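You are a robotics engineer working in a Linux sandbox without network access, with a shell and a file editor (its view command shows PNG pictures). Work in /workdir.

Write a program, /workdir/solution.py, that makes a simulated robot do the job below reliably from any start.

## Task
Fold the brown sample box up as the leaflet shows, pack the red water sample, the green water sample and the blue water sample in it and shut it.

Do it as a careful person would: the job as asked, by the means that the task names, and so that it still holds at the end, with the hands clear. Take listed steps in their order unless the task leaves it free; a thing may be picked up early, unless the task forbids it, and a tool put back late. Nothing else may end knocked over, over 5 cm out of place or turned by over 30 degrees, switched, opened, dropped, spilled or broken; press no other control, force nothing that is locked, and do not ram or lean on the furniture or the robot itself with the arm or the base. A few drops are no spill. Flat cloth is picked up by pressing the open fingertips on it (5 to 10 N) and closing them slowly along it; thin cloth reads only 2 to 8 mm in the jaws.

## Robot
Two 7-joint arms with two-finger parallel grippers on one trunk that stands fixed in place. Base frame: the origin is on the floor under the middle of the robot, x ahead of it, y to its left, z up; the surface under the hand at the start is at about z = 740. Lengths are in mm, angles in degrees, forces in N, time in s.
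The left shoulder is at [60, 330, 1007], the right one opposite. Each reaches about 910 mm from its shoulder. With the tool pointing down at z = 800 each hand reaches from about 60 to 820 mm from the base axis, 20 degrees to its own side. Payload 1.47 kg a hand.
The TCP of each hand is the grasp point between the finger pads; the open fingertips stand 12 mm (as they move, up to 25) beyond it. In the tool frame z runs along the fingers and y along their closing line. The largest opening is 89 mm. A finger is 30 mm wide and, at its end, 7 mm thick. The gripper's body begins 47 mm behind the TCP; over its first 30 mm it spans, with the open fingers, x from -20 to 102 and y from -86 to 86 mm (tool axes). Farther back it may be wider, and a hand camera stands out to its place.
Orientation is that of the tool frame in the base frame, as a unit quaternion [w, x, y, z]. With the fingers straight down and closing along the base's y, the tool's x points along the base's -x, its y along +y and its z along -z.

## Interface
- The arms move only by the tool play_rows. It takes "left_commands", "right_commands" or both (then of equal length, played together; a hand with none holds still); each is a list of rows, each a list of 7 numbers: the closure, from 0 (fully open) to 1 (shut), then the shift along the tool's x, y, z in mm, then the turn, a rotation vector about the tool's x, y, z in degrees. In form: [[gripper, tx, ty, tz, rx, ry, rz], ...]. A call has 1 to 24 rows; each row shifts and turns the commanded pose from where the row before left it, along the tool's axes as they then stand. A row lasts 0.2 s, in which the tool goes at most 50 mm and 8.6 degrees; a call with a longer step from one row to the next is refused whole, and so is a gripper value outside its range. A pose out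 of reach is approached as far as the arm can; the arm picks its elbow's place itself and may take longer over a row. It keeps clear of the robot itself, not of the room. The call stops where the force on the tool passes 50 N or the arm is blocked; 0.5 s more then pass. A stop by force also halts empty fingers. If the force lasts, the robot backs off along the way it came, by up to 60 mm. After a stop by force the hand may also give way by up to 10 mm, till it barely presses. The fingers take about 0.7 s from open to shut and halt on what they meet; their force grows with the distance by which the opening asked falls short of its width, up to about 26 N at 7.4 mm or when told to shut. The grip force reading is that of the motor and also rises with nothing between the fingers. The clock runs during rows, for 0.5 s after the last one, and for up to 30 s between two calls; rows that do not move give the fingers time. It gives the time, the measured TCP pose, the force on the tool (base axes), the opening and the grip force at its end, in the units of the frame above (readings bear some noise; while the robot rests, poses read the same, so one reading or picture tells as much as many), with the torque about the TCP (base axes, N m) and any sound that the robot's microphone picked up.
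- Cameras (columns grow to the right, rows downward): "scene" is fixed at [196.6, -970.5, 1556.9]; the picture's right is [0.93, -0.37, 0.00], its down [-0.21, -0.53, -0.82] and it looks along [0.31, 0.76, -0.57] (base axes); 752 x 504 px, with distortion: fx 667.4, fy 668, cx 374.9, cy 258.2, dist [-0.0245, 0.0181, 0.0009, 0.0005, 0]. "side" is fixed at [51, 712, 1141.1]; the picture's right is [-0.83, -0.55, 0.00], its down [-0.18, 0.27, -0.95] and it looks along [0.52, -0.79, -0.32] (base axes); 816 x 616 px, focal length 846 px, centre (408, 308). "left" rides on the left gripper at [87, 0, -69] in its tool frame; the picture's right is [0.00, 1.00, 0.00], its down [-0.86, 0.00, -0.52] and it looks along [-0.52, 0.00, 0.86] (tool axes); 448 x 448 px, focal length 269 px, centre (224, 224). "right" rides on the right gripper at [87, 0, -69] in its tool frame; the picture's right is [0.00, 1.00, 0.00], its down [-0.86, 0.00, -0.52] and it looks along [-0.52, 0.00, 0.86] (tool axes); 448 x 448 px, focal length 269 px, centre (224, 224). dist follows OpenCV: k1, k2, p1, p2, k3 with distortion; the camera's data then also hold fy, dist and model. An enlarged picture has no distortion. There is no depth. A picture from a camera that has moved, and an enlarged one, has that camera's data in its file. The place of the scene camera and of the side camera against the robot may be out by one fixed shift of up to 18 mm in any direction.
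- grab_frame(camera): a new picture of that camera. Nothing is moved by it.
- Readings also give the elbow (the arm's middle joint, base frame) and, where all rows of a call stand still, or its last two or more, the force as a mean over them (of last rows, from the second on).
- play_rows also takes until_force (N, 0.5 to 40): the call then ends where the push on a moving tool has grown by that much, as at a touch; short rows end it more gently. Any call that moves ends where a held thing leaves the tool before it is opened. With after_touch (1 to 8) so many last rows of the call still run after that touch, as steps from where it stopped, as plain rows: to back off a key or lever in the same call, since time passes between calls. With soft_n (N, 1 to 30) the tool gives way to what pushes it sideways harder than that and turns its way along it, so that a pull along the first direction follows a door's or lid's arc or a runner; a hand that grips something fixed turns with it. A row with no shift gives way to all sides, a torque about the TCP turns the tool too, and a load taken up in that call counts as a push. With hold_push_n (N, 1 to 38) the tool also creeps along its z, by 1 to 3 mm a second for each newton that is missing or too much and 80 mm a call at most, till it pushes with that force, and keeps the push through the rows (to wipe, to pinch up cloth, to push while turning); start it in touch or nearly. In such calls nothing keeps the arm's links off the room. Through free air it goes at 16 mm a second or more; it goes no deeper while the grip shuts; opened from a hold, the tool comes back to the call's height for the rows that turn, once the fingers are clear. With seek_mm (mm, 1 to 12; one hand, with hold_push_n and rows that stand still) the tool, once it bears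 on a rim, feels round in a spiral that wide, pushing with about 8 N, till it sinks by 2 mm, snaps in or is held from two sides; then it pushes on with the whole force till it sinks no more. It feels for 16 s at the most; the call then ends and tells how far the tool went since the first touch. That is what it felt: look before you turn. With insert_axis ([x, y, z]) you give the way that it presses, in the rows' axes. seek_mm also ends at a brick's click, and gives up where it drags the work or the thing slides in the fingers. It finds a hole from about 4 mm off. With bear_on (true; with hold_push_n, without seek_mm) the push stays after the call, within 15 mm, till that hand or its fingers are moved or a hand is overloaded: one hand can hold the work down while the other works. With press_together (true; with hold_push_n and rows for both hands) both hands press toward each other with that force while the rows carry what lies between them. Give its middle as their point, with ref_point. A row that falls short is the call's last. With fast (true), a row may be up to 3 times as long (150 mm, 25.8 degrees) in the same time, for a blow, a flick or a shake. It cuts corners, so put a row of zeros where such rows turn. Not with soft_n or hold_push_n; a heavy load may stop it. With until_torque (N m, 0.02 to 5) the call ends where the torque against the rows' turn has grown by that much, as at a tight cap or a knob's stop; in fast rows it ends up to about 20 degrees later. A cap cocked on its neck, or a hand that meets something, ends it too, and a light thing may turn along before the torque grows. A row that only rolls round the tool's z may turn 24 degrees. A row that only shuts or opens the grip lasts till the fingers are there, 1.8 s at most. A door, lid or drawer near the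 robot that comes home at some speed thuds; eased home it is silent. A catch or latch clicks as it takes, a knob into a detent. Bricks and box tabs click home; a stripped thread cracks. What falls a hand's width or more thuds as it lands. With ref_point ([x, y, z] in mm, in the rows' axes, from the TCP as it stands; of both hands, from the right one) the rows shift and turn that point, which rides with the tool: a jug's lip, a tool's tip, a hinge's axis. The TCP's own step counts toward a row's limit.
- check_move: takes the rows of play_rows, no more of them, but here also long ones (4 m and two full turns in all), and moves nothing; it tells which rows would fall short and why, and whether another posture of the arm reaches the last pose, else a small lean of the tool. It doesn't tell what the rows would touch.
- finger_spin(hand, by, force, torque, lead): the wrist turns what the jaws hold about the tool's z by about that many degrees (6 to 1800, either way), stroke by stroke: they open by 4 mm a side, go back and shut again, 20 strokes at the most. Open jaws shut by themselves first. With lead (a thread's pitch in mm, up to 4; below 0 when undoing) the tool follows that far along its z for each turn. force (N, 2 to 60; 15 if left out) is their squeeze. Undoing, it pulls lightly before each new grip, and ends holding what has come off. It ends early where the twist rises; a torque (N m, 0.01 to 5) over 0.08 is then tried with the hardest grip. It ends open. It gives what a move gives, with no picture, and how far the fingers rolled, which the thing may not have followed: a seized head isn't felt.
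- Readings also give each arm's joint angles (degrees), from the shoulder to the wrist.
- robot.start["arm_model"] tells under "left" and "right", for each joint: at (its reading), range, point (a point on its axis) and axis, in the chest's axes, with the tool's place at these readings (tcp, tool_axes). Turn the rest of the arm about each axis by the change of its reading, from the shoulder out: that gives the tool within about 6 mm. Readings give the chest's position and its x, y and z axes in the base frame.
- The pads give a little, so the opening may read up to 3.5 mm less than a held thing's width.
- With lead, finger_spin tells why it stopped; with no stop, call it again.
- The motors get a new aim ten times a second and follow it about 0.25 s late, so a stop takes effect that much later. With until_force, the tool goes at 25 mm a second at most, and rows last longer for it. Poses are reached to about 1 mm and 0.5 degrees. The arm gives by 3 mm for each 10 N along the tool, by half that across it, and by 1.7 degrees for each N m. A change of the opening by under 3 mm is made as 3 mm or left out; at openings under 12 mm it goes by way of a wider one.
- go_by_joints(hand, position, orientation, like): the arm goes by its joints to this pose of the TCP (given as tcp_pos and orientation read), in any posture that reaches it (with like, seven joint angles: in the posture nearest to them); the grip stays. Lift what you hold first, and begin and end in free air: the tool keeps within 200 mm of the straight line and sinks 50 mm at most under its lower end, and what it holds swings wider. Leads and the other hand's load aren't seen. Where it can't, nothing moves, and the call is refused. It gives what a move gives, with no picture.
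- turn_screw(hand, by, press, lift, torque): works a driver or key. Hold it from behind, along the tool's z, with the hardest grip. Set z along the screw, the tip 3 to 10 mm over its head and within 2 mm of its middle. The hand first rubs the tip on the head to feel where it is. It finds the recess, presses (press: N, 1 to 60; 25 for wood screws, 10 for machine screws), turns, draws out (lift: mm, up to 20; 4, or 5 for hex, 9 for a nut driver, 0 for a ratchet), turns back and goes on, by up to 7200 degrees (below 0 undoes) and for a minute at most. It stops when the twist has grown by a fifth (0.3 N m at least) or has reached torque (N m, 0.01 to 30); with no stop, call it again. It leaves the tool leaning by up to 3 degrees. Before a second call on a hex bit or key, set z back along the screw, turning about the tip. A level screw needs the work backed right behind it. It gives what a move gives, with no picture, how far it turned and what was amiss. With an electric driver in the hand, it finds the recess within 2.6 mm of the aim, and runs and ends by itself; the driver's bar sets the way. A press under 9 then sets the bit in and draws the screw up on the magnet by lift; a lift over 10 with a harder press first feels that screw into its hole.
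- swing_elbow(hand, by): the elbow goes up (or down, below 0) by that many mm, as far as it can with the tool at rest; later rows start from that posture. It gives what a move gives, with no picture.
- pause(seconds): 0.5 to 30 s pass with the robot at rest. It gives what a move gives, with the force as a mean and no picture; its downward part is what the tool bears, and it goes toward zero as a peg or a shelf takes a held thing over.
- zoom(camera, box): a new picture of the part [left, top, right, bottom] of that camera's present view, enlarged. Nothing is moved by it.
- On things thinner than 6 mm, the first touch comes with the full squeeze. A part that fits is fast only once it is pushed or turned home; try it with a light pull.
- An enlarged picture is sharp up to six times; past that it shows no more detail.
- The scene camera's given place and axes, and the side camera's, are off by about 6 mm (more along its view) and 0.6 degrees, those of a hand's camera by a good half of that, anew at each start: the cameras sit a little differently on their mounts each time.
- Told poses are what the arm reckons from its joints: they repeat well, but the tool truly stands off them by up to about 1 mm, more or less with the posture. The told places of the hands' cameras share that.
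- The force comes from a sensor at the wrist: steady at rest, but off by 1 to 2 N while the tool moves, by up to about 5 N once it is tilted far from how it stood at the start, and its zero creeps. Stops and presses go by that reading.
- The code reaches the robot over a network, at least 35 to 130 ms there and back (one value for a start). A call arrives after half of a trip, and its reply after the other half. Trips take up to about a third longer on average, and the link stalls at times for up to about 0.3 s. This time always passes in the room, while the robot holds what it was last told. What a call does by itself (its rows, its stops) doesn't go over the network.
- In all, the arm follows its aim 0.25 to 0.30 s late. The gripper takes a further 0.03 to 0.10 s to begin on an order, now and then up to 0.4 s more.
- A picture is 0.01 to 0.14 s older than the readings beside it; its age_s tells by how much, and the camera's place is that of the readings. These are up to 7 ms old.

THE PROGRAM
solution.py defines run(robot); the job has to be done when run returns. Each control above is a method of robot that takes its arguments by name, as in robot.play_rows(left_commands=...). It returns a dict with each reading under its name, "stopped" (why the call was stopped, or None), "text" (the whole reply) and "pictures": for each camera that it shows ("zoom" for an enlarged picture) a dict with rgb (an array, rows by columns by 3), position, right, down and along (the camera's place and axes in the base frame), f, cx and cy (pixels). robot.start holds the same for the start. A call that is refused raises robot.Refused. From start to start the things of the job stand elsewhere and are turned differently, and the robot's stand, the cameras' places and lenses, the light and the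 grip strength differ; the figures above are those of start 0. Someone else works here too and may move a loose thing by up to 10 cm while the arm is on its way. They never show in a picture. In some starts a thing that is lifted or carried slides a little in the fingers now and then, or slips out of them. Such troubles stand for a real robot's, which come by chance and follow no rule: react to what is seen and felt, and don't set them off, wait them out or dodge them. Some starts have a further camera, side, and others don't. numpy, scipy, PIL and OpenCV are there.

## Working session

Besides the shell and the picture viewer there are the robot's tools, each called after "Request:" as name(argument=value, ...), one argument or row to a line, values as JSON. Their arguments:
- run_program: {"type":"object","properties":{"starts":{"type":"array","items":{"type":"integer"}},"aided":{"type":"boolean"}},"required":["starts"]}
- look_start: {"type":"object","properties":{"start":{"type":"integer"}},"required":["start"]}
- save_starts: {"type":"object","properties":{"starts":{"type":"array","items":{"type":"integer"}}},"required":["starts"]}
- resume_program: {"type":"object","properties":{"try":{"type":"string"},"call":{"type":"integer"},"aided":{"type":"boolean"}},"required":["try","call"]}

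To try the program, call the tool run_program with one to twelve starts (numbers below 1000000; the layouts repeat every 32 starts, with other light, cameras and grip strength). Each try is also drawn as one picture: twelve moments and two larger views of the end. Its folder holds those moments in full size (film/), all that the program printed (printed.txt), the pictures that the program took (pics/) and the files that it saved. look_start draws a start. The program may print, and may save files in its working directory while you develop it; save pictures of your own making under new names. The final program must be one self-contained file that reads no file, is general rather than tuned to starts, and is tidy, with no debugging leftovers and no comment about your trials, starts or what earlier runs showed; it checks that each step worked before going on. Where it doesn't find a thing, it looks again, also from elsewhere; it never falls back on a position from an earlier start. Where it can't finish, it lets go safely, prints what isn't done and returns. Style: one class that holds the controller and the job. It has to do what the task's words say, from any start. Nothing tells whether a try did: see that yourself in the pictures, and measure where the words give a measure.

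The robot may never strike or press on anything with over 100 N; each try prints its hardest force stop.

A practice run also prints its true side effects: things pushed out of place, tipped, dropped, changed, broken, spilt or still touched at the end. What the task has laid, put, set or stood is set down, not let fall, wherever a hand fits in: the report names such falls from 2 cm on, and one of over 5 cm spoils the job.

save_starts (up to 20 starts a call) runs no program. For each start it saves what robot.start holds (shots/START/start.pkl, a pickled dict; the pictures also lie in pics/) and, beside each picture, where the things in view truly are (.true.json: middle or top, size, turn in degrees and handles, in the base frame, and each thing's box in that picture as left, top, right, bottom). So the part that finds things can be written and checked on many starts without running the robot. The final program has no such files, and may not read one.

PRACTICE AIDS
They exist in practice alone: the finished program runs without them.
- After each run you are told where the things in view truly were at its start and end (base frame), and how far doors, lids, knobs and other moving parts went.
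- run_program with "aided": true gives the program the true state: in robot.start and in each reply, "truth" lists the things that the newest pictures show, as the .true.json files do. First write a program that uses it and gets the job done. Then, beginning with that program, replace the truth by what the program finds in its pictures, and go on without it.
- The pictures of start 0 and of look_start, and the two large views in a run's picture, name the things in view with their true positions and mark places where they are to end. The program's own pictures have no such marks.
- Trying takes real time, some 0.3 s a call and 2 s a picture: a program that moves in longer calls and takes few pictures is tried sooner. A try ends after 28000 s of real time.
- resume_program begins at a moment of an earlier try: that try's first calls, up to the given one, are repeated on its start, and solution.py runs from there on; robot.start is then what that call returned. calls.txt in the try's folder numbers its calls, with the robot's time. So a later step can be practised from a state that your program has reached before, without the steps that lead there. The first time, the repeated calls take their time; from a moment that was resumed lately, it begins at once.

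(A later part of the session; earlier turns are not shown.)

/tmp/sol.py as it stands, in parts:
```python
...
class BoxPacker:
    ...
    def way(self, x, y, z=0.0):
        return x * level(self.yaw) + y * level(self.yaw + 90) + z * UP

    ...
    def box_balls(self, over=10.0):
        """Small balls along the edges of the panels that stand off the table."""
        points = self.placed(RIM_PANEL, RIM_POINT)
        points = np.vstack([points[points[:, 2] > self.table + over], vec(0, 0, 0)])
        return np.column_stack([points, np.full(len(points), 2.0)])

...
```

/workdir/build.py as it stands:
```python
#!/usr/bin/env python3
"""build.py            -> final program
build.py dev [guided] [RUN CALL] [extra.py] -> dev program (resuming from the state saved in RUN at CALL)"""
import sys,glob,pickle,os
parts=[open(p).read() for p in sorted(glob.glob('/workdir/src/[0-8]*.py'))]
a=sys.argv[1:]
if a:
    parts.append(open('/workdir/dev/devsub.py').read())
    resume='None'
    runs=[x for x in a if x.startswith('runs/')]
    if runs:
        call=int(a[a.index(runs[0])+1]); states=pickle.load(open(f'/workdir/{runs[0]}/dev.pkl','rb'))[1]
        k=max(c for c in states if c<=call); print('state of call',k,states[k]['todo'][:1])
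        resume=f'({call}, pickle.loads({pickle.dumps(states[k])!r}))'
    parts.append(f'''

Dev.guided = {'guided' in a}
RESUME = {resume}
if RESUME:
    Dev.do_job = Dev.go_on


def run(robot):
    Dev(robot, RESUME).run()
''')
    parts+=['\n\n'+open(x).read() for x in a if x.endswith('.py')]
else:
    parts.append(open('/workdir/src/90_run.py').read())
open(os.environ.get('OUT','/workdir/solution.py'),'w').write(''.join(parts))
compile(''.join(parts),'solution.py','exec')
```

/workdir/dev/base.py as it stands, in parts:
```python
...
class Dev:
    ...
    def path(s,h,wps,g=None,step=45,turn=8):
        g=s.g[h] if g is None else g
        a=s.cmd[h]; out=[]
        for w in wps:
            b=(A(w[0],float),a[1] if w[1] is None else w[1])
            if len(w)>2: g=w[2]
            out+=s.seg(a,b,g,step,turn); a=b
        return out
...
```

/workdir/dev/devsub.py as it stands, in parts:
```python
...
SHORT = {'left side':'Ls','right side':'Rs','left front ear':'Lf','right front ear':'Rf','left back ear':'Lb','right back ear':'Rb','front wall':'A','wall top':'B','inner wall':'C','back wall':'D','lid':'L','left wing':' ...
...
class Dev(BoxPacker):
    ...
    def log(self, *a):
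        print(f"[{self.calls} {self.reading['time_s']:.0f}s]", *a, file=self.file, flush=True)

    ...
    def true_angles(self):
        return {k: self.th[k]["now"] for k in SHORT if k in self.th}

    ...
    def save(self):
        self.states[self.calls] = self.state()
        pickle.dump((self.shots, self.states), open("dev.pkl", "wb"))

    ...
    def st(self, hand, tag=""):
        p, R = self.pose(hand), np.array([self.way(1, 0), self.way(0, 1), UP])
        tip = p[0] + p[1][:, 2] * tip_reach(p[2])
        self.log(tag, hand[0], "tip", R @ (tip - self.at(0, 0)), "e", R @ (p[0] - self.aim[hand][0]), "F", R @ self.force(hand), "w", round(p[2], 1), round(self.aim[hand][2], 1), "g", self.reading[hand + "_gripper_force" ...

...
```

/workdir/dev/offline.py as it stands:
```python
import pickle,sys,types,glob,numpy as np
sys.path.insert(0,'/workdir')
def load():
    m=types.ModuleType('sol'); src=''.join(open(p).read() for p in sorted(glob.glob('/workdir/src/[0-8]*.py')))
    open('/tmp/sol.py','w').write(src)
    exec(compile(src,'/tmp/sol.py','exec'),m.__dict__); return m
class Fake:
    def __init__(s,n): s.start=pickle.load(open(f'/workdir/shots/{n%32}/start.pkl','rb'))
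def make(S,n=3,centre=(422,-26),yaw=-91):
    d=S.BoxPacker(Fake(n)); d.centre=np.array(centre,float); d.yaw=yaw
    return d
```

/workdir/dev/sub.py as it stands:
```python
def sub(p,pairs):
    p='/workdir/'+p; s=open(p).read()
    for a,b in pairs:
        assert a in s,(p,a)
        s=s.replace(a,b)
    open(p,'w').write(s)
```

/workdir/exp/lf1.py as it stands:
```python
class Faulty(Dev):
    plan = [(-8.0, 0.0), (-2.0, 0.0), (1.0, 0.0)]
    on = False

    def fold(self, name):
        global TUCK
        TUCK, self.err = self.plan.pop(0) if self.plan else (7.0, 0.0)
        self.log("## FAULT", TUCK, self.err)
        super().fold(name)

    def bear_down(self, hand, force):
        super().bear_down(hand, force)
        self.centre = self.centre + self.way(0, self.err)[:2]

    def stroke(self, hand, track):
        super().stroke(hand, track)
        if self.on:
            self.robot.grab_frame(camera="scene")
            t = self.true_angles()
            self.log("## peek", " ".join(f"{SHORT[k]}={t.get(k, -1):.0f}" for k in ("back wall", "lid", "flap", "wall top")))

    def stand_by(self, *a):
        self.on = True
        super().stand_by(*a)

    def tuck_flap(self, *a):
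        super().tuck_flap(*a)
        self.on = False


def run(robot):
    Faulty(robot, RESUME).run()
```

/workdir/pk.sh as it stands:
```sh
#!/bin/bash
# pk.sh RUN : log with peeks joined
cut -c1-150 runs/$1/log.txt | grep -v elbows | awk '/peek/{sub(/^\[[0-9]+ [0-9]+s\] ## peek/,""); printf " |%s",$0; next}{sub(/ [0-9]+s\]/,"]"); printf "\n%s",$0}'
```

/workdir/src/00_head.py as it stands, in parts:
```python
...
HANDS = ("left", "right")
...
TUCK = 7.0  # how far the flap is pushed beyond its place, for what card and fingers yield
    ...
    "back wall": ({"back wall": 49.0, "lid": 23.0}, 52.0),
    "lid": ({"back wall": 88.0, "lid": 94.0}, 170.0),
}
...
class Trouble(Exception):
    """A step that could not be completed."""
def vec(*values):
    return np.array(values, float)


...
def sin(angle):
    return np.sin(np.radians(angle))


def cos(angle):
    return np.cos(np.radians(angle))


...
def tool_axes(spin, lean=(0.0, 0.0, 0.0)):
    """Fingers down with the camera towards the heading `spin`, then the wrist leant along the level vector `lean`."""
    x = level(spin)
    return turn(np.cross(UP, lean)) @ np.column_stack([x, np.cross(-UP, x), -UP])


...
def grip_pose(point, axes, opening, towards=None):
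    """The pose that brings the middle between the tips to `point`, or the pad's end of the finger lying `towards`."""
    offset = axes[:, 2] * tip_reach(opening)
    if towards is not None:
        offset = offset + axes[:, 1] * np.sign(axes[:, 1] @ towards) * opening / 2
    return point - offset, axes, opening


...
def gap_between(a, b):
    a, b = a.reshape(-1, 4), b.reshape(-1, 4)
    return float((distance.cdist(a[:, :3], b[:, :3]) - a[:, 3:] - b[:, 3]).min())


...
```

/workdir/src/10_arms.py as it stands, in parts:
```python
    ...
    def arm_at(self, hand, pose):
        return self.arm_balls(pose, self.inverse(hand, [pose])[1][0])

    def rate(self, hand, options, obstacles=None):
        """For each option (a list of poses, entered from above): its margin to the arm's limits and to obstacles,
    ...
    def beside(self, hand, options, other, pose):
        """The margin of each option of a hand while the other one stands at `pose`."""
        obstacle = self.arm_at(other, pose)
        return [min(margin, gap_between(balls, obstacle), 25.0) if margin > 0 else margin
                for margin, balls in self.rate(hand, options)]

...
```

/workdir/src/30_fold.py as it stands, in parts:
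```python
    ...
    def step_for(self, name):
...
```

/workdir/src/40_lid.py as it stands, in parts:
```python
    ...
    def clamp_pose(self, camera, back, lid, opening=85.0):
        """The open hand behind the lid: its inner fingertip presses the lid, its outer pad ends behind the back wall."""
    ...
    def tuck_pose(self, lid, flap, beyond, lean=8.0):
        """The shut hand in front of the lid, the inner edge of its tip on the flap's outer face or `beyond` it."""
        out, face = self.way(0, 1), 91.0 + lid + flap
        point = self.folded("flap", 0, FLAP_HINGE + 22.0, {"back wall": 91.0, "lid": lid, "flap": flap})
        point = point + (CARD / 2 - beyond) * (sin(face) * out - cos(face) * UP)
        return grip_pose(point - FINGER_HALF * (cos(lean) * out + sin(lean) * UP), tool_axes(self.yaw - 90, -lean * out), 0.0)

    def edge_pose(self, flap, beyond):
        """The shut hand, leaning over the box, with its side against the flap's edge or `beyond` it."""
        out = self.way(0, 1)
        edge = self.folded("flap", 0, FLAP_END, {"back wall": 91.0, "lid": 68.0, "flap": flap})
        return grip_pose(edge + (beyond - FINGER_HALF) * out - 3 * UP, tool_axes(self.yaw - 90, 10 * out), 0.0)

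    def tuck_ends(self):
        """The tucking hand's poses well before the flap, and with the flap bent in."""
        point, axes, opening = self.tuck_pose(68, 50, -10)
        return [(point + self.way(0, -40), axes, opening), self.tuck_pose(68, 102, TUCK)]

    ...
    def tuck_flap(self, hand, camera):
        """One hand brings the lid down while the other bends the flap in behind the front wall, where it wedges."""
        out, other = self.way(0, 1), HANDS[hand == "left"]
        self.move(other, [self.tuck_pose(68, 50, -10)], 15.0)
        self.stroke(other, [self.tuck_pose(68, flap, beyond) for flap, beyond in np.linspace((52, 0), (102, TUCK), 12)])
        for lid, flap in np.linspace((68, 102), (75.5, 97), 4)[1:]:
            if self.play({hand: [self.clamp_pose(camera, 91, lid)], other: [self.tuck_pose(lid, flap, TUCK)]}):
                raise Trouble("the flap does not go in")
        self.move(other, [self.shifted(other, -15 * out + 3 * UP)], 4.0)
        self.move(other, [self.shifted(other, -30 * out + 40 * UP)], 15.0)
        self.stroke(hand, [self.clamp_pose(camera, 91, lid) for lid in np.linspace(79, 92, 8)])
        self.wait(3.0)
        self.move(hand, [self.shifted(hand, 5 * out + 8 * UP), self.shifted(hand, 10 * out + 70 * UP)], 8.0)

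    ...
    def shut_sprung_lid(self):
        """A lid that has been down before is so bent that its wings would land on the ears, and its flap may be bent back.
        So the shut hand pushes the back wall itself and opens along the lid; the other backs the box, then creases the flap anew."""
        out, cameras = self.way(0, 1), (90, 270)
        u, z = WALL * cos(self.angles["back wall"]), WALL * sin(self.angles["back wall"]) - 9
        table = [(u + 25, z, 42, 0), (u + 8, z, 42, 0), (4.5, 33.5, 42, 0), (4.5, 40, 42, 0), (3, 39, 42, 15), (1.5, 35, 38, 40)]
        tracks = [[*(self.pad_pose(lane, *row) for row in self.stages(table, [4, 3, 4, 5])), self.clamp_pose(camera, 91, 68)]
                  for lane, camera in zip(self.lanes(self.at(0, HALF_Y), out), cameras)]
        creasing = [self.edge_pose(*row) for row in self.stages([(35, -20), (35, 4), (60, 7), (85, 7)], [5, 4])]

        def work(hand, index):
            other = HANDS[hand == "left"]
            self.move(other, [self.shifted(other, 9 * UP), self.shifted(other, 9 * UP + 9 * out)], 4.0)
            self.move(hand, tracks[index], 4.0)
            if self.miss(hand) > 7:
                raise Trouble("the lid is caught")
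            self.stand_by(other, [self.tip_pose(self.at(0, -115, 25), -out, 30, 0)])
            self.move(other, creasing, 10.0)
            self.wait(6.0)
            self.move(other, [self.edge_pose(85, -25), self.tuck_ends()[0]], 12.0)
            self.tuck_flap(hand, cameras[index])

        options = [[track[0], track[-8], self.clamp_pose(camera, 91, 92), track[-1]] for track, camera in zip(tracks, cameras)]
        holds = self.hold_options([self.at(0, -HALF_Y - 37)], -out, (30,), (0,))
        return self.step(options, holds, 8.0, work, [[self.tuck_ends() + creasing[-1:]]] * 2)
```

```bash
cd /workdir && cat dev/shots.py | head -50; sed -n 1,200p dev/dry.py | head -90
```

```text
"""Rebuild views of a dev run offline."""
import sys,pickle,json,os,glob; sys.path.insert(0,'/workdir/dev'); sys.path.insert(0,'/workdir')
import offline, numpy as np, cv2
from scipy.spatial.transform import Rotation
def load(run):
    shots,states=pickle.load(open(f'/workdir/runs/{run}/dev.pkl','rb'))
    files={h:[(p,np.array(json.load(open(p[:-4]+'.json'))['position'])) for p in sorted(glob.glob(f'/workdir/runs/{run}/pics/*_{h}.png'),key=lambda p:int(os.path.basename(p).split('_')[0]))] for h in ('left','right')}
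    at={'left':0,'right':0}
    for s in shots:
        h=s['hand']; w,x,y,z=s['reading'][h+'_orientation']; cam=np.array(s['reading'][h+'_tcp_pos'])+Rotation.from_quat([x,y,z,w]).apply([87,0,-69])
        s['run']=run; s['path']=None
        for k in range(at[h],len(files[h])):
            if np.linalg.norm(files[h][k][1]-cam)<3: s['path']=files[h][k][0]; at[h]=k+1; break
    return [s for s in shots if s['path']],states
def picture(sh):
    p=sh['path']; j=json.load(open(p[:-4]+'.json')); j['rgb']=cv2.imread(p)[...,::-1].copy(); return j
def restore(S,sh,d=None):
    if d is None: d=offline.make(S,int(sh['run'].split('start')[1]))
    st=pickle.loads(pickle.dumps(sh['state'])); d.__dict__.update(st); d.reading=sh['reading']; return d
def view(d,sh):
    d.reading=sh['reading']; p=picture(sh); v=d.view(sh['hand'],p); v.rgb=p['rgb']; return v
def sheet(ims,cols,out='/tmp/m.png'):
    h=max(i.shape[0] for i in ims); w=max(i.shape[1] for i in ims); rows=-(-len(ims)//cols)
    M=np.zeros((rows*h,cols*w,3),np.uint8)
    for k,i in enumerate(ims): M[k//cols*h:k//cols*h+i.shape[0],k%cols*w:k%cols*w+i.shape[1]]=i
    cv2.imwrite(out,M)
"""runs the job against a kinematic fake, to catch plain errors"""
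import os,sys,time,pickle; sys.path.insert(0,'/workdir/dev')
import offline, numpy as np
from scipy.spatial.transform import Rotation as R
S=offline.load(); SC=pickle.load(open('/workdir/dev/scenes.pkl','rb'))
class Robot(offline.Fake):
    class Refused(Exception): pass
    def init(s,d): s.d=d; s.p={h:list(d.pose(h)) for h in S.HANDS}; s.t=0; s.f={h:0 for h in S.HANDS}; s.n=0; s.worst=99
    def reply(s,stop=None):
        r={'stopped':stop,'text':'heard: click','time_s':s.t}; s.n+=1
        for h,(p,a,w) in s.p.items():
            j,pp,m=s.d.inverse(h,[(p,a,w)]); s.worst=min(s.worst,m[0])
            if m[0]<0: print('   out of reach',h,p.round(),m.round(),s.d.todo[:1])
            r.update({h+'_tcp_pos':p,h+'_orientation':np.roll(R.from_matrix(a).as_quat(),1),h+'_grip_width':w+5*(15<w<22 or 66<w<68),h+'_ft_force':[0,0,s.f[h]],h+'_joint angles':j[0],h+'_gripper_force':0,h+'_elbow':pp[0,3]})
        return r
    def swing_elbow(s,**k): return s.reply()
    def pause(s,seconds): s.t+=seconds; return s.reply()
    def play_rows(s,fast=False,until_force=None,hold_push_n=0,**k):
        for h in S.HANDS:
            rows=k.get(h+'_commands')
            if rows:
                assert len(rows)<=24; s.f[h]=hold_push_n; n=len(rows)
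                for g,*r in rows:
                    assert np.linalg.norm(r[:3])<=50*(1+2*fast) and np.linalg.norm(r[3:])<=8.6*(1+2*fast),r
                    p,a,_=s.p[h]; s.p[h]=[p+a@r[:3],a@S.turn(r[3:]),(1-g)*S.FULL_OPEN]
        s.t+=0.5+0.2*n
        return s.reply('stopped in row 1' if until_force and n<7 else None)
class Dry(S.BoxPacker):
    def survey(s): s.look(1,(500,-30))
    def view(s,h): return None
    def is_packed(s,c): return s.in_slot(c)
    def fit_box(s,*a,**k): return 1
    def note_samples(s,*a): return []
    def check_box(s,*a,**k): s.look(0)
    seen=()
    def is_folded(s,n):
        if os.environ.get('FAIL') and n not in s.seen:
            s.seen+=(n,); s.check_box(); f=np.float64(os.environ['FAIL']); s.angles={**s.angles,**{k:s.angles.get(k,0)+f*(a-s.angles.get(k,0)) for k,a in S.FOLDS[n][0].items()}}; return False
        s.check_box(); s.angles={**s.angles,**S.FOLDS[n][0],**(S.LOCKED if n=='wall top' else {})}; return True
    def sight_sample(s,v,c,*a): return s.samples[c]
    def catch_edge(s,h,lane,*a,**k): return lane
    def carry(s,c,pl,*a):
        r=super().carry(c,pl,*a); out.append(f"{'park' if a else 'pack'}{c[0]}{'' if r else 'FAIL'}"+(str(s.samples[c][0].round()) if a else '')); return r
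    def drag(s,p,*a): super().drag(p,*a); out.append("sq" if a else f"DRAG@{13-len(s.todo)+2}{p[-1].round()}")
    def bear_down(s,h,f): super().bear_down(h,f)
    def fold(s,n): super().fold(n); M.append(round(s.ease(0)))
for n in map(int,sys.argv[1:]):
    r=Robot(n); d=Dry(r); r.init(d); d.__dict__.update(SC[n]); t=time.time(); out=[]; M=[]; d.run(); print(n,' '.join(out).replace('. ',',').replace('.]',']').replace('[ ','[').replace('  ',''),'minM',min(M,default=0),'cpu',round(time.time()-t),flush=True)
```

```bash
cd /workdir && cat > dev/sprung.py <<'EOF'
import sys,pickle; sys.path.insert(0,'/workdir/dev')
import offline, numpy as np
np.set_printoptions(precision=0,suppress=True,linewidth=200)
S=offline.load()
d=offline.make(S,3075); st=pickle.load(open('/workdir/runs/064_start3075/dev.pkl','rb'))[1]
d.__dict__.update(st[max(k for k in st if k<=523)])
step=d.step_for('lid')
for w,h in (S.HANDS,S.HANDS[::-1]):
    print(w,'works',[round(m) for m,_ in d.rate(w,step.options)],'holds',[round(m) for m,_ in d.rate(h,step.holds,d.box_balls())])
    for i in (0,1):
        print('  helps',[np.round(d.beside(h,[[p] for p in step.helps[i][0]],w,step.options[i][-1])) ])
        for lean in (10,5,0):
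            p,a,o=d.edge_pose(85,7); edge=p+a[:,2]*24.5
            q=S.grip_pose(edge,S.tool_axes(d.yaw-90,lean*d.way(0,1)),0.)
            A,B=d.arm_at(h,q),d.arm_at(w,step.options[i][-1])
            D=S.distance.cdist(A[:,:3],B[:,:3])-A[:,3:]-B[:,3]; k=np.unravel_index(D.argmin(),D.shape)
            print('     ',lean,round(D.min()),k,len(A), round(S.gap_between(A[:-7],B[:-7])))
EOF
OMP_NUM_THREADS=1 python3 dev/sprung.py
```

```text
left works [-10, 37] holds [18]
  helps [array([ 25.,  25., -10.])]
      10 -11 (np.int64(2), np.int64(17)) 39 -11
      5 -2 (np.int64(2), np.int64(17)) 39 -2
      0 8 (np.int64(2), np.int64(17)) 39 8
  helps [array([ 25.,  25., -10.])]
      10 -11 (np.int64(2), np.int64(29)) 39 -11
      5 -2 (np.int64(2), np.int64(29)) 39 -2
      0 8 (np.int64(2), np.int64(29)) 39 8
right works [-89, -89] holds [29]
  helps [array([-104.,  -93.,  -65.])]
      10 -63 (np.int64(33), np.int64(34)) 39 -11
      5 -66 (np.int64(33), np.int64(34)) 39 -2
      0 -68 (np.int64(33), np.int64(34)) 39 8
  helps [array([-104.,  -93.,  -65.])]
      10 -63 (np.int64(33), np.int64(34)) 39 -11
      5 -67 (np.int64(33), np.int64(34)) 39 -2
      0 -68 (np.int64(33), np.int64(34)) 39 8
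```

```bash
cd /workdir && cat > /tmp/p.py <<'EOF'
import sys; sys.path.insert(0,'dev')
from sub import sub
sub('src/40_lid.py',[('''        """The shut hand, leaning over the box, with its side against the flap's edge or `beyond` it."""
        out = self.way(0, 1)
''','''        """The shut hand with its side against the flap's edge or `beyond` it; it leans over a flap that still juts out."""
        out, lean = self.way(0, 1), np.interp(flap, [35, 85], [10, -4])
'''),("tool_axes(self.yaw - 90, 10 * out), 0.0)","tool_axes(self.yaw - 90, lean * out), 0.0)"),
("self.tuck_ends() + creasing[-1:]","self.tuck_ends() + creasing[::-5]")])
EOF
python3 /tmp/p.py && python3 build.py && OMP_NUM_THREADS=1 python3 dev/sprung.py | head -2 && python3 build.py dev runs/064_start3075 523 exp/lf1.py
```

```text
left works [-10, 37] holds [18]
  helps [array([25., 25., 16., 16., 18., 20.])]
state of call 523 ['lid']
```

Request:
resume_program(
  try="runs/064_start3075",
  call=523,
  aided=true,
)

```text
start 3075: the program ran to its end; ended at 1308 s after 230 calls; force stops 0; side effects: none; picture: runs/070_start3075/film.png
truly, at the start (base frame, mm): brown sample box middle [411.0, -29.0, 741.0], turned -90.0 degrees; red water sample middle [525.0, -215.0, 754.0], turned 37.0 degrees; brown sample box inside top [412.0, -29.0, 743.0], turned -90.0 degrees; green water sample middle [722.0, -172.0, 754.0], turned 161.0 degrees; blue water sample middle [650.0, 210.0, 754.0], turned 4.0 degrees; brown sample box right back ear middle [498.0, -132.0, 741.0], turned to 0.0 degrees (shut 90.0, open 0.0); brown sample box left lid wing middle [585.0, 64.0, 741.0], turned to 0.0 degrees (shut 90.0, open 0.0); brown sample box left back ear middle [498.0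, 74.0, 741.0], turned to 0.0 degrees (shut 90.0, open 0.0); brown sample box right side middle [411.0, -132.0, 741.0], turned to 0.0 degrees (shut 90.0, open 0.0); brown sample box right lid wing middle [585.0, -122.0, 741.0], turned to 0.0 degrees (shut 90.0, open 0.0); brown sample box lid middle [582.0, -29.0, 741.0], turned to -0.0 degrees (shut 90.0, open 0.0); brown sample box left side middle [411.0, 74.0, 741.0], turned to 0.0 degrees (shut 90.0, open 0.0); brown sample box right front ear middle [320.0, -132.0, 741.0], turned to -0.0 degrees (shut 90.0, open 0.0); brown sample box back wall middle [499.0, -29.0, 741.0], turned to -0.0 degrees (shut 90.0, open 0.0); brown sample box lid flap middle [660.0, -29.0, 741.0], turned to 0.0 degrees (shut 90.0, open 0.0); brown sample box front wall middle [322.0, -29.0, 741.0], turned to -0.0 degrees (shut 90.0, open 0.0)
truly, at the end (base frame, mm): brown sample box middle [477.0, -36.0, 741.0], turned -32.0 degrees; red water sample middle [425.0, -26.0, 757.0], turned 58.0 degrees; green water sample middle [467.0, -52.0, 757.0], turned -122.0 degrees; blue water sample middle [504.0, -76.0, 757.0], turned 58.0 degrees; brown sample box wall top middle [444.0, -90.0, 785.0], turned to 75.3 degrees (shut 90.0, open 0.0); brown sample box lid flap middle [448.0, -82.0, 789.0], turned to 91.0 degrees (shut 90.0, open 0.0); brown sample box front wall middle [442.0, -92.0, 763.0], turned to 89.5 degrees (shut 90.0, open 0.0); brown sample box inner wall middle [446.0, -86.0, 765.0], turned to 103.5 degrees (shut 90.0, open 0.0)
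truly, parts that move: brown sample box right back ear turns from 90 (shut) to 0 (open) degrees: 0 at the start, 0 to 90.3 on the way, 89.3 at the end; brown sample box left lid wing turns from 90 (shut) to 0 (open) degrees: 0 at the start, 0 to 90 on the way, 89.9 at the end; brown sample box left back ear turns from 90 (shut) to 0 (open) degrees: 0 at the start, 0 to 90.6 on the way, 89.4 at the end; brown sample box right side turns from 90 (shut) to 0 (open) degrees: 0 at the start, 0 to 90.7 on the way, 90.5 at the end; brown sample box right lid wing turns from 90 (shut) to 0 (open) degrees: 0 at the start, 0 to 94 on the way, 92.6 at the end; brown sample box lid turns from 90 (shut) to 0 (open) degrees: -0 at the start, -0 to 88.9 on the way, 84 at the end; brown sample box left side turns from 90 (shut) to 0 (open) degrees: 0 at the start, 0 to 91.6 on the way, 91.5 at the end; brown sample box right front ear turns from 90 (shut) to 0 (open) degrees: -0 at the start, -0 to 90.1 on the way, 89.6 at the end
While trying to fold the lid: the flap does not go in.
The box is folded, packed and shut.
```

```bash
cd /workdir && ./pk.sh 070_start3075 | grep -v 'w 88.8' | grep -E 'peek|\||##' | grep -vE 'agreement|hover|UNTW'
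```

```text
[524] ####  fold the lid
[524] ## FAULT -8.0 0.0
[528] ## pair 16 left 1 right 0
[534]  5 r tip [  -0.5 -129.4   85.4] e [-0.4 -0.9 -0.2] F [-0.3 -0.7 -0.5] w 0.0 0.0 g 22.1 | D=88 L=72 F=32 B=79
[536] 19 r tip [ -0.2 -74.5  53.1] e [-0.2 -2.2 -1.5] F [ 0.5 -4.2 -0.6] w 0.0 0.0 g 22.4 | D=84 L=74 F=85 B=79
[539] ## STOP stopped in row 4 (left hand): the held thing left the tool; the commanded pose is now the measured one
[540]  3 r tip [  -0.2 -129.3   85.7] e [-0.3 -0.6  0.1] F [-0.3 -0.3 -0.6] w 0.0 0.0 g 22.5 | D=85 L=75 F=44 B=79
[542]  3 r tip [  0.1 -88.5  85.4] e [ 0.1  0.3 -0.2] F [-0.7 -0.6 -0.7] w 0.0 0.0 g 22.7 | D=85 L=75 F=44 B=79
[544] 12 r tip [ -0.1 -77.8  66.1] e [-0.1 -1.1 -0. ] F [-0.8 -3.2  0.2] w 0.0 0.0 g 22.2 | D=85 L=77 F=63 B=78
[549]  4 r tip [ -0.3 -96.1  52.6] e [-0.3 -0.5 -0.6] F [ 0.  -0.8 -0.1] w 0.0 0.0 g 22.0 | D=87 L=80 F=46 B=78
[551]  4 r tip [  -0.1 -126.3   92.4] e [-0.2 -0.8 -0.8] F [-0.5 -0.4 -0.7] w 0.0 0.0 g 22.4 | D=87 L=80 F=44 B=78
[553]  8 l tip [ 3.  24.8 42.6] e [ 2.9 -0.3  5.4] F [-1.8 -0.5 10.9] w 86.8 85.0 g 7.6 | D=88 L=89 F=14 B=78
[556] ## STOP stopped in row 3 (left hand): the held thing left the tool; the commanded pose is now the measured one
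[557]  7 l tip [ -0.2  34.5 106.1] e [-0.2 -0.7  0.2] F [0.2 0.2 0.5] w 83.6 85.0 g 0.1 | D=79 L=63 F=30 B=78
[573] ## check3 0.39  at [459.  -56.7] -31.1 D=53 L=53 err [-0.3  1.3] 0.1  true Ls=92 Rs=91 Rf=90 Lb=90 Rb=88 A=90 B=78 C=101 D=52 L=53 Lw=90 R
[573] ## FAULT -2.0 0.0
[577] ## pair 16 left 1 right 0
[583]  5 r tip [  -0.1 -128.3   86.2] e [0.  0.3 0.6] F [ 0.3 -0.1 -0.3] w 0.0 0.0 g 22.6 | D=88 L=72 F=33 B=78
[585] 19 r tip [  0.4 -73.9  53.7] e [ 0.5 -1.5 -0.9] F [ 0.6 -4.4 -0.4] w 0.0 0.0 g 21.9 | D=84 L=73 F=85 B=78
[588] ## STOP stopped in row 4 (left hand): the held thing left the tool; the commanded pose is now the measured one
[589]  3 r tip [   0.6 -128.7   85.8] e [ 0.5 -0.1  0.2] F [-0.2 -0.4 -0.6] w 0.0 0.0 g 22.6 | D=85 L=75 F=44 B=78
[591]  3 r tip [  0.5 -89.7  84.5] e [ 0.4 -1.  -1.1] F [ 0.  -0.4 -0.4] w 0.0 0.0 g 22.5 | D=84 L=75 F=44 B=78
[593] 12 r tip [  0.  -72.1  63.9] e [ 0.  -1.4 -1.3] F [-0.1 -4.1  0.5] w 0.0 0.0 g 22.2 | D=85 L=76 F=80 B=78
[598] ## STOP stopped in row 4 (left hand): the held thing left the tool; the commanded pose is now the measured one
[599]  1 r tip [ -0.3 -89.7  53. ] e [-0.4 -0.2  0.4] F [ 0.1 -1.6 -0.2] w 0.0 0.0 g 21.9 | D=87 L=80 F=54 B=78
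[601]  4 r tip [  -0.1 -119.6   93. ] e [-0.1 -0.1  0.4] F [-0.  -0.1 -0.7] w 0.0 0.0 g 23.0 | D=87 L=80 F=44 B=78
[603]  8 l tip [-0.3 24.  42.6] e [-0.3 -1.2  5.4] F [-3.2 -0.4  9.8] w 86.8 85.0 g 6.7 | D=89 L=88 F=15 B=78
[606] ## STOP stopped in row 3 (left hand): the held thing left the tool; the commanded pose is now the measured one
[607]  7 l tip [ -0.3  35.2 106.7] e [-0.3  0.1  0.4] F [0.5 0.2 0.5] w 84.4 85.0 g 0.0 | D=79 L=63 F=31 B=78
[619] ## check3 0.40  at [458.3 -56.9] -30.9 D=53 L=52 err [-0.5  1.1] 0.1  true Ls=92 Rs=91 Rf=90 Lb=90 Rb=88 A=90 B=78 C=101 D=52 L=53 Lw=90 R
[619] ## FAULT 1.0 0.0
[623] ## pair 16 left 1 right 0
[629]  5 r tip [  -0.1 -129.3   85.8] e [-0.  -0.8  0.2] F [ 0.1 -0.6 -0.6] w 0.0 0.0 g 22.2 | D=88 L=71 F=32 B=77
[631] 19 r tip [  0.1 -74.8  53.5] e [ 0.1 -2.6 -1.1] F [ 0.1 -4.7 -0.7] w 0.0 0.0 g 22.0 | D=84 L=74 F=84 B=77
[634] ## STOP stopped in row 5 (left hand): the held thing left the tool; the commanded pose is now the measured one
[635]  2 r tip [  -0.  -129.3   85.4] e [ 0.  -0.7 -0.2] F [ 0.  -0.4 -0.2] w 0.0 0.0 g 23.3 | D=85 L=75 F=43 B=77
[637]  3 r tip [  0.4 -88.9  85.3] e [ 0.4 -0.3 -0.3] F [-0.  -0.4 -0.6] w 0.0 0.0 g 22.2 | D=85 L=75 F=43 B=77
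[639] 12 r tip [  0.3 -69.1  64.1] e [ 0.4 -1.3 -0.6] F [ 0.3 -5.   0.9] w 0.0 0.0 g 21.8 | D=85 L=77 F=86 B=77
[644] ## STOP stopped in row 4 (left hand): the held thing left the tool; the commanded pose is now the measured one
[645]  1 r tip [  0.  -86.6  52.6] e [ 0.1 -0.2  0.4] F [ 0.  -0.4 -0.6] w 0.0 0.0 g 23.2 | D=85 L=79 F=87 B=77
[647]  4 r tip [  -0.7 -116.2   91.6] e [-0.6  0.3 -0.6] F [-0.5 -0.8 -0.6] w 0.0 0.0 g 22.8 | D=85 L=79 F=87 B=77
[649]  8 l tip [ 5.4 27.  49.4] e [ 5.2  1.8 12.4] F [ 0.2  1.5 13.8] w 86.4 85.0 g 3.6 | D=85 L=79 F=87 B=77
[652] ## STOP stopped in row 4 (left hand): the held thing left the tool; the commanded pose is now the measured one
[653]  6 l tip [ -0.   35.4 106.4] e [-0.   0.2  0.5] F [ 0.3 -0.2  0.4] w 83.6 85.0 g 0.0 | D=85 L=79 F=87 B=77
[665] ## check3 0.40  at [457.9 -61.1] -31.0 D=86 L=78 err [-0.5  0.9] 0.2  true Ls=92 Rs=91 Rf=90 Lb=89 Rb=89 A=90 B=77 C=102 D=85 L=79 Lw=90 R
[665] ## FAULT 7.0 0.0
[669] ## pair 16 left 1 right 0
[675]  5 r tip [   0.2 -128.9   85.5] e [ 0.3 -0.2 -0.1] F [ 0.1 -0.5  0.1] w 0.0 0.0 g 23.3 | D=88 L=71 F=46 B=76
[677] 19 r tip [  1.1 -72.8  54.2] e [ 1.1 -0.7 -0.4] F [ 0.  -2.8  0.1] w 0.0 0.0 g 21.9 | D=85 L=76 F=93 B=76
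[680]  7 r tip [   0.2 -128.6   85.4] e [ 0.3  0.1 -0.2] F [ 0.1 -0.1 -0.1] w 0.0 0.0 g 23.1 | D=85 L=75 F=52 B=76
[682]  3 r tip [  0.1 -88.4  85.4] e [ 0.2  0.3 -0.2] F [ 0.2 -0.3 -0.5] w 0.0 0.0 g 22.6 | D=84 L=74 F=52 B=76
[684] 12 r tip [  0.5 -63.6  62.4] e [ 0.7 -1.7 -1.4] F [ 0.1 -4.1 -0.4] w 0.0 0.0 g 22.0 | D=84 L=75 F=103 B=76
[687] ## STOP stopped in row 1 (left hand): the held thing left the tool; the commanded pose is now the measured one
[687] ## TROUBLE the flap does not go in
[691] ## TIGHT 2.0 2.0 226.0 1 19
[704] ## check3 0.38  at [476.8 -31.1] -31.1 D=53 L=53 err [-0.3  0.9] -0.2  true Ls=92 Rs=90 Rf=90 Lb=89 Rb=88 A=90 B=76 C=103 D=52 L=53 Lw=90 
[704] ## FAULT 7.0 0.0
[708]  6 r tip [  0.2 -90.1  13.7] e [ 0.2  0.4 -0.4] F [ 0.3 -0.9 -0.7] w 0.0 0.0 g 22.8 | D=52 L=53 F=60 B=76
[709] ## pair 16 left 1 right 0
[711]  6 l tip [ -0.6 117.8  25.2] e [-0.6  0.3 -0.1] F [ 0.2 -0.2  1. ] w 0.0 0.0 g 22.4 | D=52 L=53 F=60 B=76
[713]  6 r tip [ -0.5 -81.5  13.3] e [-0.3 -0.  -0.1] F [-0.1 -0.4  0. ] w 0.0 0.0 g 22.7 | D=52 L=53 F=60 B=76
[716] 33 l tip [-1.1 31.8 52. ] e [-1.1  1.  -0.3] F [0.1 1.4 1.1] w 85.5 85.0 g 0.5 | D=90 L=70 F=60 B=75
[718]  5 r tip [  -0.4 -128.9   85.5] e [-0.5 -0.3 -0.1] F [-0.3 -0.8 -0.8] w 0.0 0.0 g 22.4 | D=88 L=72 F=60 B=75
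[720] 19 r tip [  0.3 -72.9  55.1] e [ 0.3 -0.7  0.5] F [-0.3 -2.2  0. ] w 0.0 0.0 g 22.0 | D=85 L=76 F=90 B=75
[723]  7 r tip [  -0.7 -128.9   85.7] e [-0.7 -0.2  0.1] F [-0.2 -0.6 -0.4] w 0.0 0.0 g 22.9 | D=85 L=75 F=60 B=75
[725]  3 r tip [ -0.7 -88.8  86.2] e [-0.7 -0.1  0.6] F [-0.3 -0.7 -0.7] w 0.0 0.0 g 22.5 | D=85 L=75 F=60 B=75
[727] 12 r tip [  0.2 -63.4  63.3] e [ 0.2 -1.5 -0.5] F [ 0.3 -4.1 -0.6] w 0.0 0.0 g 22.1 | D=85 L=75 F=103 B=75
[732]  4 r tip [ -0.  -80.6  51.8] e [-0.  -0.   0.3] F [-0.  -0.1 -0.5] w 0.0 0.0 g 23.0 | D=86 L=81 F=91 B=75
[734]  4 r tip [  -0.1 -111.    90.8] e [-0.1 -0.5 -0.7] F [-0.3 -0.9 -0.2] w 0.0 0.0 g 23.1 | D=86 L=81 F=91 B=75
[736]  8 l tip [ 2.1 23.7 49. ] e [ 2.  -1.3 10.9] F [-5.7 -0.2 19.2] w 88.9 85.0 g 15.6 | D=86 L=84 F=91 B=75
[739] ## STOP stopped in row 4 (left hand): the held thing left the tool; the commanded pose is now the measured one
[740]  6 l tip [ -0.3  35.  106.6] e [-0.3 -0.3  0.4] F [ 0.3 -0.2  0.1] w 84.4 85.0 g 0.1 | D=86 L=84 F=91 B=75
[751] ## check3 0.45  at [476.8 -34.9] -31.7 D=87 L=83 err [-0.2  0.9] 0.2  true Ls=92 Rs=90 Rf=90 Lb=89 Rb=89 A=90 B=75 C=104 D=86 L=84 Lw=90 R
[753] ## END []
```

```bash
cd /workdir && cat > dev/ends.py <<'EOF'
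import sys,pickle,glob,re,numpy as np
for r in sys.argv[1:]:
    shots,states=pickle.load(open(r+'/dev.pkl','rb'))
    lines=[l for l in open(r+'/log.txt') if '## check' in l]
    m=re.search(r'D=(\d+) L=(\d+)',lines[-1]); t=re.search(r'true.*',lines[-1])
    s=shots[-1]; out=[]
    if s['truth']:
        st=s['state']; a=np.radians(st['yaw'])
        for c in ('red','green','blue'):
            d=np.array(s['truth'][c]['centre'][:2])-st['centre']; out.append(f"{c[0]} {d@[np.cos(a),np.sin(a)]:.0f},{d@[-np.sin(a),np.cos(a)]:.0f}{'*' if c in s['fresh'] else ''}")
    print(r[5:],m and (int(m[1]),int(m[2]),int(m[1])+int(m[2])),t and ' '.join(re.findall(r'\b[BDLF]=\d+',t[0])),out)
EOF
python3 dev/ends.py runs/06[123]_* runs/058_* 2>&1 | cut -c1-150
```

```text
061_start33 (88, 97, 185) B=83 D=87 L=95 F=84 ['r -45,-4*', 'g 1,-4*', 'b 46,-2*']
061_start34 (86, 98, 184) B=90 D=87 L=96 F=84 ['r -48,-1*', 'g -3,-3*', 'b 45,-1*']
061_start37 (87, 96, 183) B=78 D=87 L=95 F=85 ['r -47,-0*', 'g -0,1*', 'b 46,-2*']
061_start38 (87, 89, 176) B=78 D=87 L=95 F=84 ['r -47,2*', 'g -2,-0*', 'b 45,0*']
061_start40 (87, 96, 183) B=77 D=87 L=96 F=84 ['r -47,-1*', 'g -1,4*', 'b 45,-0*']
061_start41 (87, 98, 185) B=83 D=87 L=95 F=84 ['r -46,-1*', 'g 0,3*', 'b 46,2*']
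Traceback (most recent call last):
  File "/workdir/dev/ends.py", line 5, in <module>
    m=re.search(r'D=(\d+) L=(\d+)',lines[-1]); t=re.search(r'true.*',lines[-1])
                                   ~~~~~^^^^
IndexError: list index out of range
```

```bash
cd /workdir && sed -i 's/^    m=re.search/    if not lines: continue\n    m=re.search/' dev/ends.py && python3 dev/ends.py runs/061_start{5,6,9,1}* runs/06[23]_* runs/058_* 2>&1 | cut -c1-150
```

```text
061_start55 (0, 0, 0) B=78 F=56 ['r -46,5*', 'g -2,3*', 'b 46,3*']
061_start60 (86, 94, 180) B=92 D=87 L=95 F=84 ['r -48,-2*', 'g -2,-3*', 'b 44,-2*']
061_start63 (87, 99, 186) B=78 D=87 L=95 F=85 ['r -47,-1*', 'g -2,4*', 'b 44,0*']
Traceback (most recent call last):
  File "/workdir/dev/ends.py", line 3, in <module>
    shots,states=pickle.load(open(r+'/dev.pkl','rb'))
                             ~~~~^^^^^^^^^^^^^^^^^^^
FileNotFoundError: [Errno 2] No such file or directory: 'runs/061_start9*/dev.pkl'
```

```bash
cd /workdir && python3 dev/ends.py runs/06[23]_* runs/058_* 2>&1 | cut -c1-150
```

```text
062_start1024 (86, 99, 185) None []
062_start1027 (89, 97, 186) None []
062_start1031 (88, 90, 178) None []
062_start1034 (88, 97, 185) None []
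062_start1036 (88, 99, 187) None []
062_start1037 (87, 95, 182) None []
062_start1038 (88, 94, 182) None []
062_start1039 (87, 95, 182) None []
062_start1040 (88, 94, 182) None []
062_start1041 (88, 97, 185) None []
063_start2052 (89, 97, 186) B=86 D=87 L=95 F=84 ['r -47,-1*', 'g -5,1*', 'b 44,-2*']
063_start2066 (88, 99, 187) B=85 D=87 L=96 F=84 ['r -47,0*', 'g 2,6*', 'b 46,4*']
063_start2067 (87, 91, 178) B=84 D=87 L=95 F=84 ['r -46,-2*', 'g -1,2*', 'b 46,-1*']
063_start2068 (86, 99, 185) B=92 D=87 L=96 F=84 ['r -46,-2*', 'g -1,-1*', 'b 47,1*']
063_start2069 (88, 99, 187) B=86 D=87 L=95 F=84 ['r -46,0*', 'g 3,4*', 'b 46,3*']
063_start2070 (87, 97, 184) B=91 D=87 L=96 F=83 ['r -48,0*', 'g -1,0*', 'b 45,2*']
063_start2072 (88, 97, 185) B=85 D=87 L=95 F=84 ['r -48,-1*', 'g 1,-1*', 'b 45,-4*']
063_start2073 (88, 89, 177) B=92 D=87 L=95 F=84 ['r -48,-0*', 'g -0,-0*', 'b 47,-1*']
063_start2074 (87, 90, 177) B=86 D=87 L=94 F=85 ['r -45,-1*', 'g 2,-0*', 'b 46,0*']
063_start2075 (88, 96, 184) B=91 D=87 L=96 F=83 ['r -48,-1*', 'g -1,1*', 'b 45,-1*']
058_start54 (88, 88, 176) B=80 D=87 L=95 F=85 ['r -46,2*', 'g -1,-1*', 'b 44,1*']
058_start55 None B=32 ['r 237,123*', 'g -163,71*', 'b -114,-122*']
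058_start56 (89, 98, 187) B=78 D=87 L=95 F=85 ['r -47,-1*', 'g -0,-1*', 'b 46,-1*']
058_start57 (88, 89, 177) B=83 D=88 L=95 F=85 ['r -46,-1*', 'g -2,1*', 'b 46,1*']
058_start58 (88, 88, 176) B=78 D=87 L=95 F=85 ['r -45,1*', 'g -0,1*', 'b 45,-2*']
058_start59 (87, 89, 176) B=80 D=87 L=95 F=84 ['r -45,-1*', 'g 0,0*', 'b 46,0*']
058_start60 (15, 80, 95) B=88 D=16 L=80 F=60 ['r -50,-18*', 'g -0,5*', 'b 47,-18*']
058_start61 (87, 95, 182) B=77 D=88 L=95 F=85 ['r -47,2*', 'g -2,-1*', 'b 46,1*']
058_start62 (87, 95, 182) B=78 D=87 L=95 F=85 ['r -47,0*', 'g -4,1*', 'b 44,0*']
058_start63 (87, 99, 186) B=78 D=87 L=96 F=84 ['r -51,1*', 'g -2,3*', 'b 44,1*']
058_start68 (90, 96, 186) B=79 D=87 L=95 F=84 ['r -46,-3*', 'g -4,-2*', 'b 45,2*']
058_start82 (89, 94, 183) B=78 D=87 L=95 F=85 ['r -47,-1*', 'g -0,0*', 'b 47,3*']
```

```bash
cd /workdir && cat > /tmp/p.py <<'EOF'
import sys; sys.path.insert(0,'dev')
from sub import sub
sub('src/00_head.py',[('"lid": 94.0}, 170.0)','"lid": 94.0}, 173.0)')])
sub('src/40_lid.py',[('''            if self.play({hand: [self.clamp_pose(camera, 91, lid)], other: [self.tuck_pose(lid, flap, TUCK)]}):
                raise''','''            stop = self.play({hand: [self.clamp_pose(camera, 91, lid)], other: [self.tuck_pose(lid, flap, TUCK)]})
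            if stop and "held thing" not in stop:
                raise''')])
EOF
python3 /tmp/p.py && cat > exp/lidwatch.py <<'EOF'
class Watch(Dev):
    on = False

    def play(self, tracks, **o):
        stop = super().play(tracks, **o)
        if self.on:
            self.robot.grab_frame(camera="scene")
            self.robot.grab_frame(camera="right")
            a = self.true_angles()
            y = lambda k, f="centre": (vec(*self.th[k][f][:2]) - self.centre) @ self.way(0, 1)[:2]
            self.log("## peek", " ".join(f"{SHORT[k]}={a.get(k, -1):.0f}" for k in ("back wall", "lid", "flap")),
                     " ".join(f"{k[0]} {y(k):.0f},{self.th[k]['centre'][2] - 740:.0f}" for k in ("red", "green", "blue", "front wall", "back wall") if k in self.th))
        return stop

    def bear_down(self, hand, force):
        super().bear_down(hand, force)
        self.on = True

    def stroke(self, hand, track):
        n = 4 if self.on else 99
        for k in range(0, len(track), n):
            super().stroke(hand, track[k:k + n])

    def lift_off(self, hands, height=None):
        super().lift_off(hands, height)
        self.on = False

    def insist(self, what, attempt, done):
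        self.save()
        self.log("#### ", what)
        attempt()
        if not done():
            raise Trouble("once")


def run(robot):
    Watch(robot, RESUME).run()
EOF
python3 build.py dev runs/064_start3075 523 exp/lidwatch.py
```

```text
state of call 523 ['lid']
```

Request:
resume_program(
  try="runs/064_start3075",
  call=523,
  aided=true,
)

```text
start 3075: the program ran to its end; ended at 1014 s after 128 calls; force stops 0; side effects: none; picture: runs/071_start3075/film.png
truly, at the start (base frame, mm): brown sample box middle [411.0, -29.0, 741.0], turned -90.0 degrees; red water sample middle [525.0, -215.0, 754.0], turned 37.0 degrees; brown sample box inside top [412.0, -29.0, 743.0], turned -90.0 degrees; green water sample middle [722.0, -172.0, 754.0], turned 161.0 degrees; blue water sample middle [650.0, 210.0, 754.0], turned 4.0 degrees; brown sample box right back ear middle [498.0, -132.0, 741.0], turned to 0.0 degrees (shut 90.0, open 0.0); brown sample box left lid wing middle [585.0, 64.0, 741.0], turned to 0.0 degrees (shut 90.0, open 0.0); brown sample box left back ear middle [498.0, 74.0, 741.0], turned to 0.0 degrees (shut 90.0, open 0.0); brown sample box right side middle [411.0, -132.0, 741.0], turned to 0.0 degrees (shut 90.0, open 0.0); brown sample box right lid wing middle [585.0, -122.0, 741.0], turned to 0.0 degrees (shut 90.0, open 0.0); brown sample box lid middle [582.0, -29.0, 741.0], turned to -0.0 degrees (shut 90.0, open 0.0); brown sample box left side middle [411.0, 74.0, 741.0], turned to 0.0 degrees (shut 90.0, open 0.0); brown sample box right front ear middle [320.0, -132.0, 741.0], turned to -0.0 degrees (shut 90.0, open 0.0); brown sample box back wall middle [499.0, -29.0, 741.0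], turned to -0.0 degrees (shut 90.0, open 0.0); brown sample box lid flap middle [660.0, -29.0, 741.0], turned to 0.0 degrees (shut 90.0, open 0.0); brown sample box front wall middle [322.0, -29.0, 741.0], turned to -0.0 degrees (shut 90.0, open 0.0)
truly, at the end (base frame, mm): red water sample middle [411.0, -42.0, 757.0], turned 59.0 degrees; green water sample middle [454.0, -62.0, 757.0], turned -121.0 degrees; brown sample box wall top middle [423.0, -115.0, 785.0], turned to 77.9 degrees (shut 90.0, open 0.0); brown sample box front wall middle [421.0, -118.0, 763.0], turned to 89.5 degrees (shut 90.0, open 0.0); brown sample box inner wall middle [425.0, -112.0, 765.0], turned to 101.0 degrees (shut 90.0, open 0.0); brown sample box lid flap middle [427.0, -108.0, 761.0], turned to 83.7 degrees (shut 90.0, open 0.0); brown sample box lid middle [459.0, -54.0, 781.0], turned to 95.8 degrees (shut 90.0, open 0.0)
truly, parts that move: brown sample box right back ear turns from 90 (shut) to 0 (open) degrees: 0 at the start, 0 to 90 on the way, 89.4 at the end; brown sample box left lid wing turns from 90 (shut) to 0 (open) degrees: 0 at the start, 0 to 90 on the way, 89.9 at the end; brown sample box left back ear turns from 90 (shut) to 0 (open) degrees: 0 at the start, 0 to 90.1 on the way, 89.4 at the end; brown sample box right side turns from 90 (shut) to 0 (open) degrees: 0 at the start, 0 to 90.7 on the way, 90.6 at the end; brown sample box right lid wing turns from 90 (shut) to 0 (open) degrees: 0 at the start, 0 to 94 on the way, 93 at the end; brown sample box lid turns from 90 (shut) to 0 (open) degrees: -0 at the start, -0 to 95.8 on the way, 95.8 at the end; brown sample box left side turns from 90 (shut) to 0 (open) degrees: 0 at the start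, 0 to 91.6 on the way, 91.6 at the end; brown sample box right front ear turns from 90 (shut) to 0 (open) degrees: -0 at the start, -0 to 90 on the way, 89.6 at the end
The box is folded, packed and shut.
```

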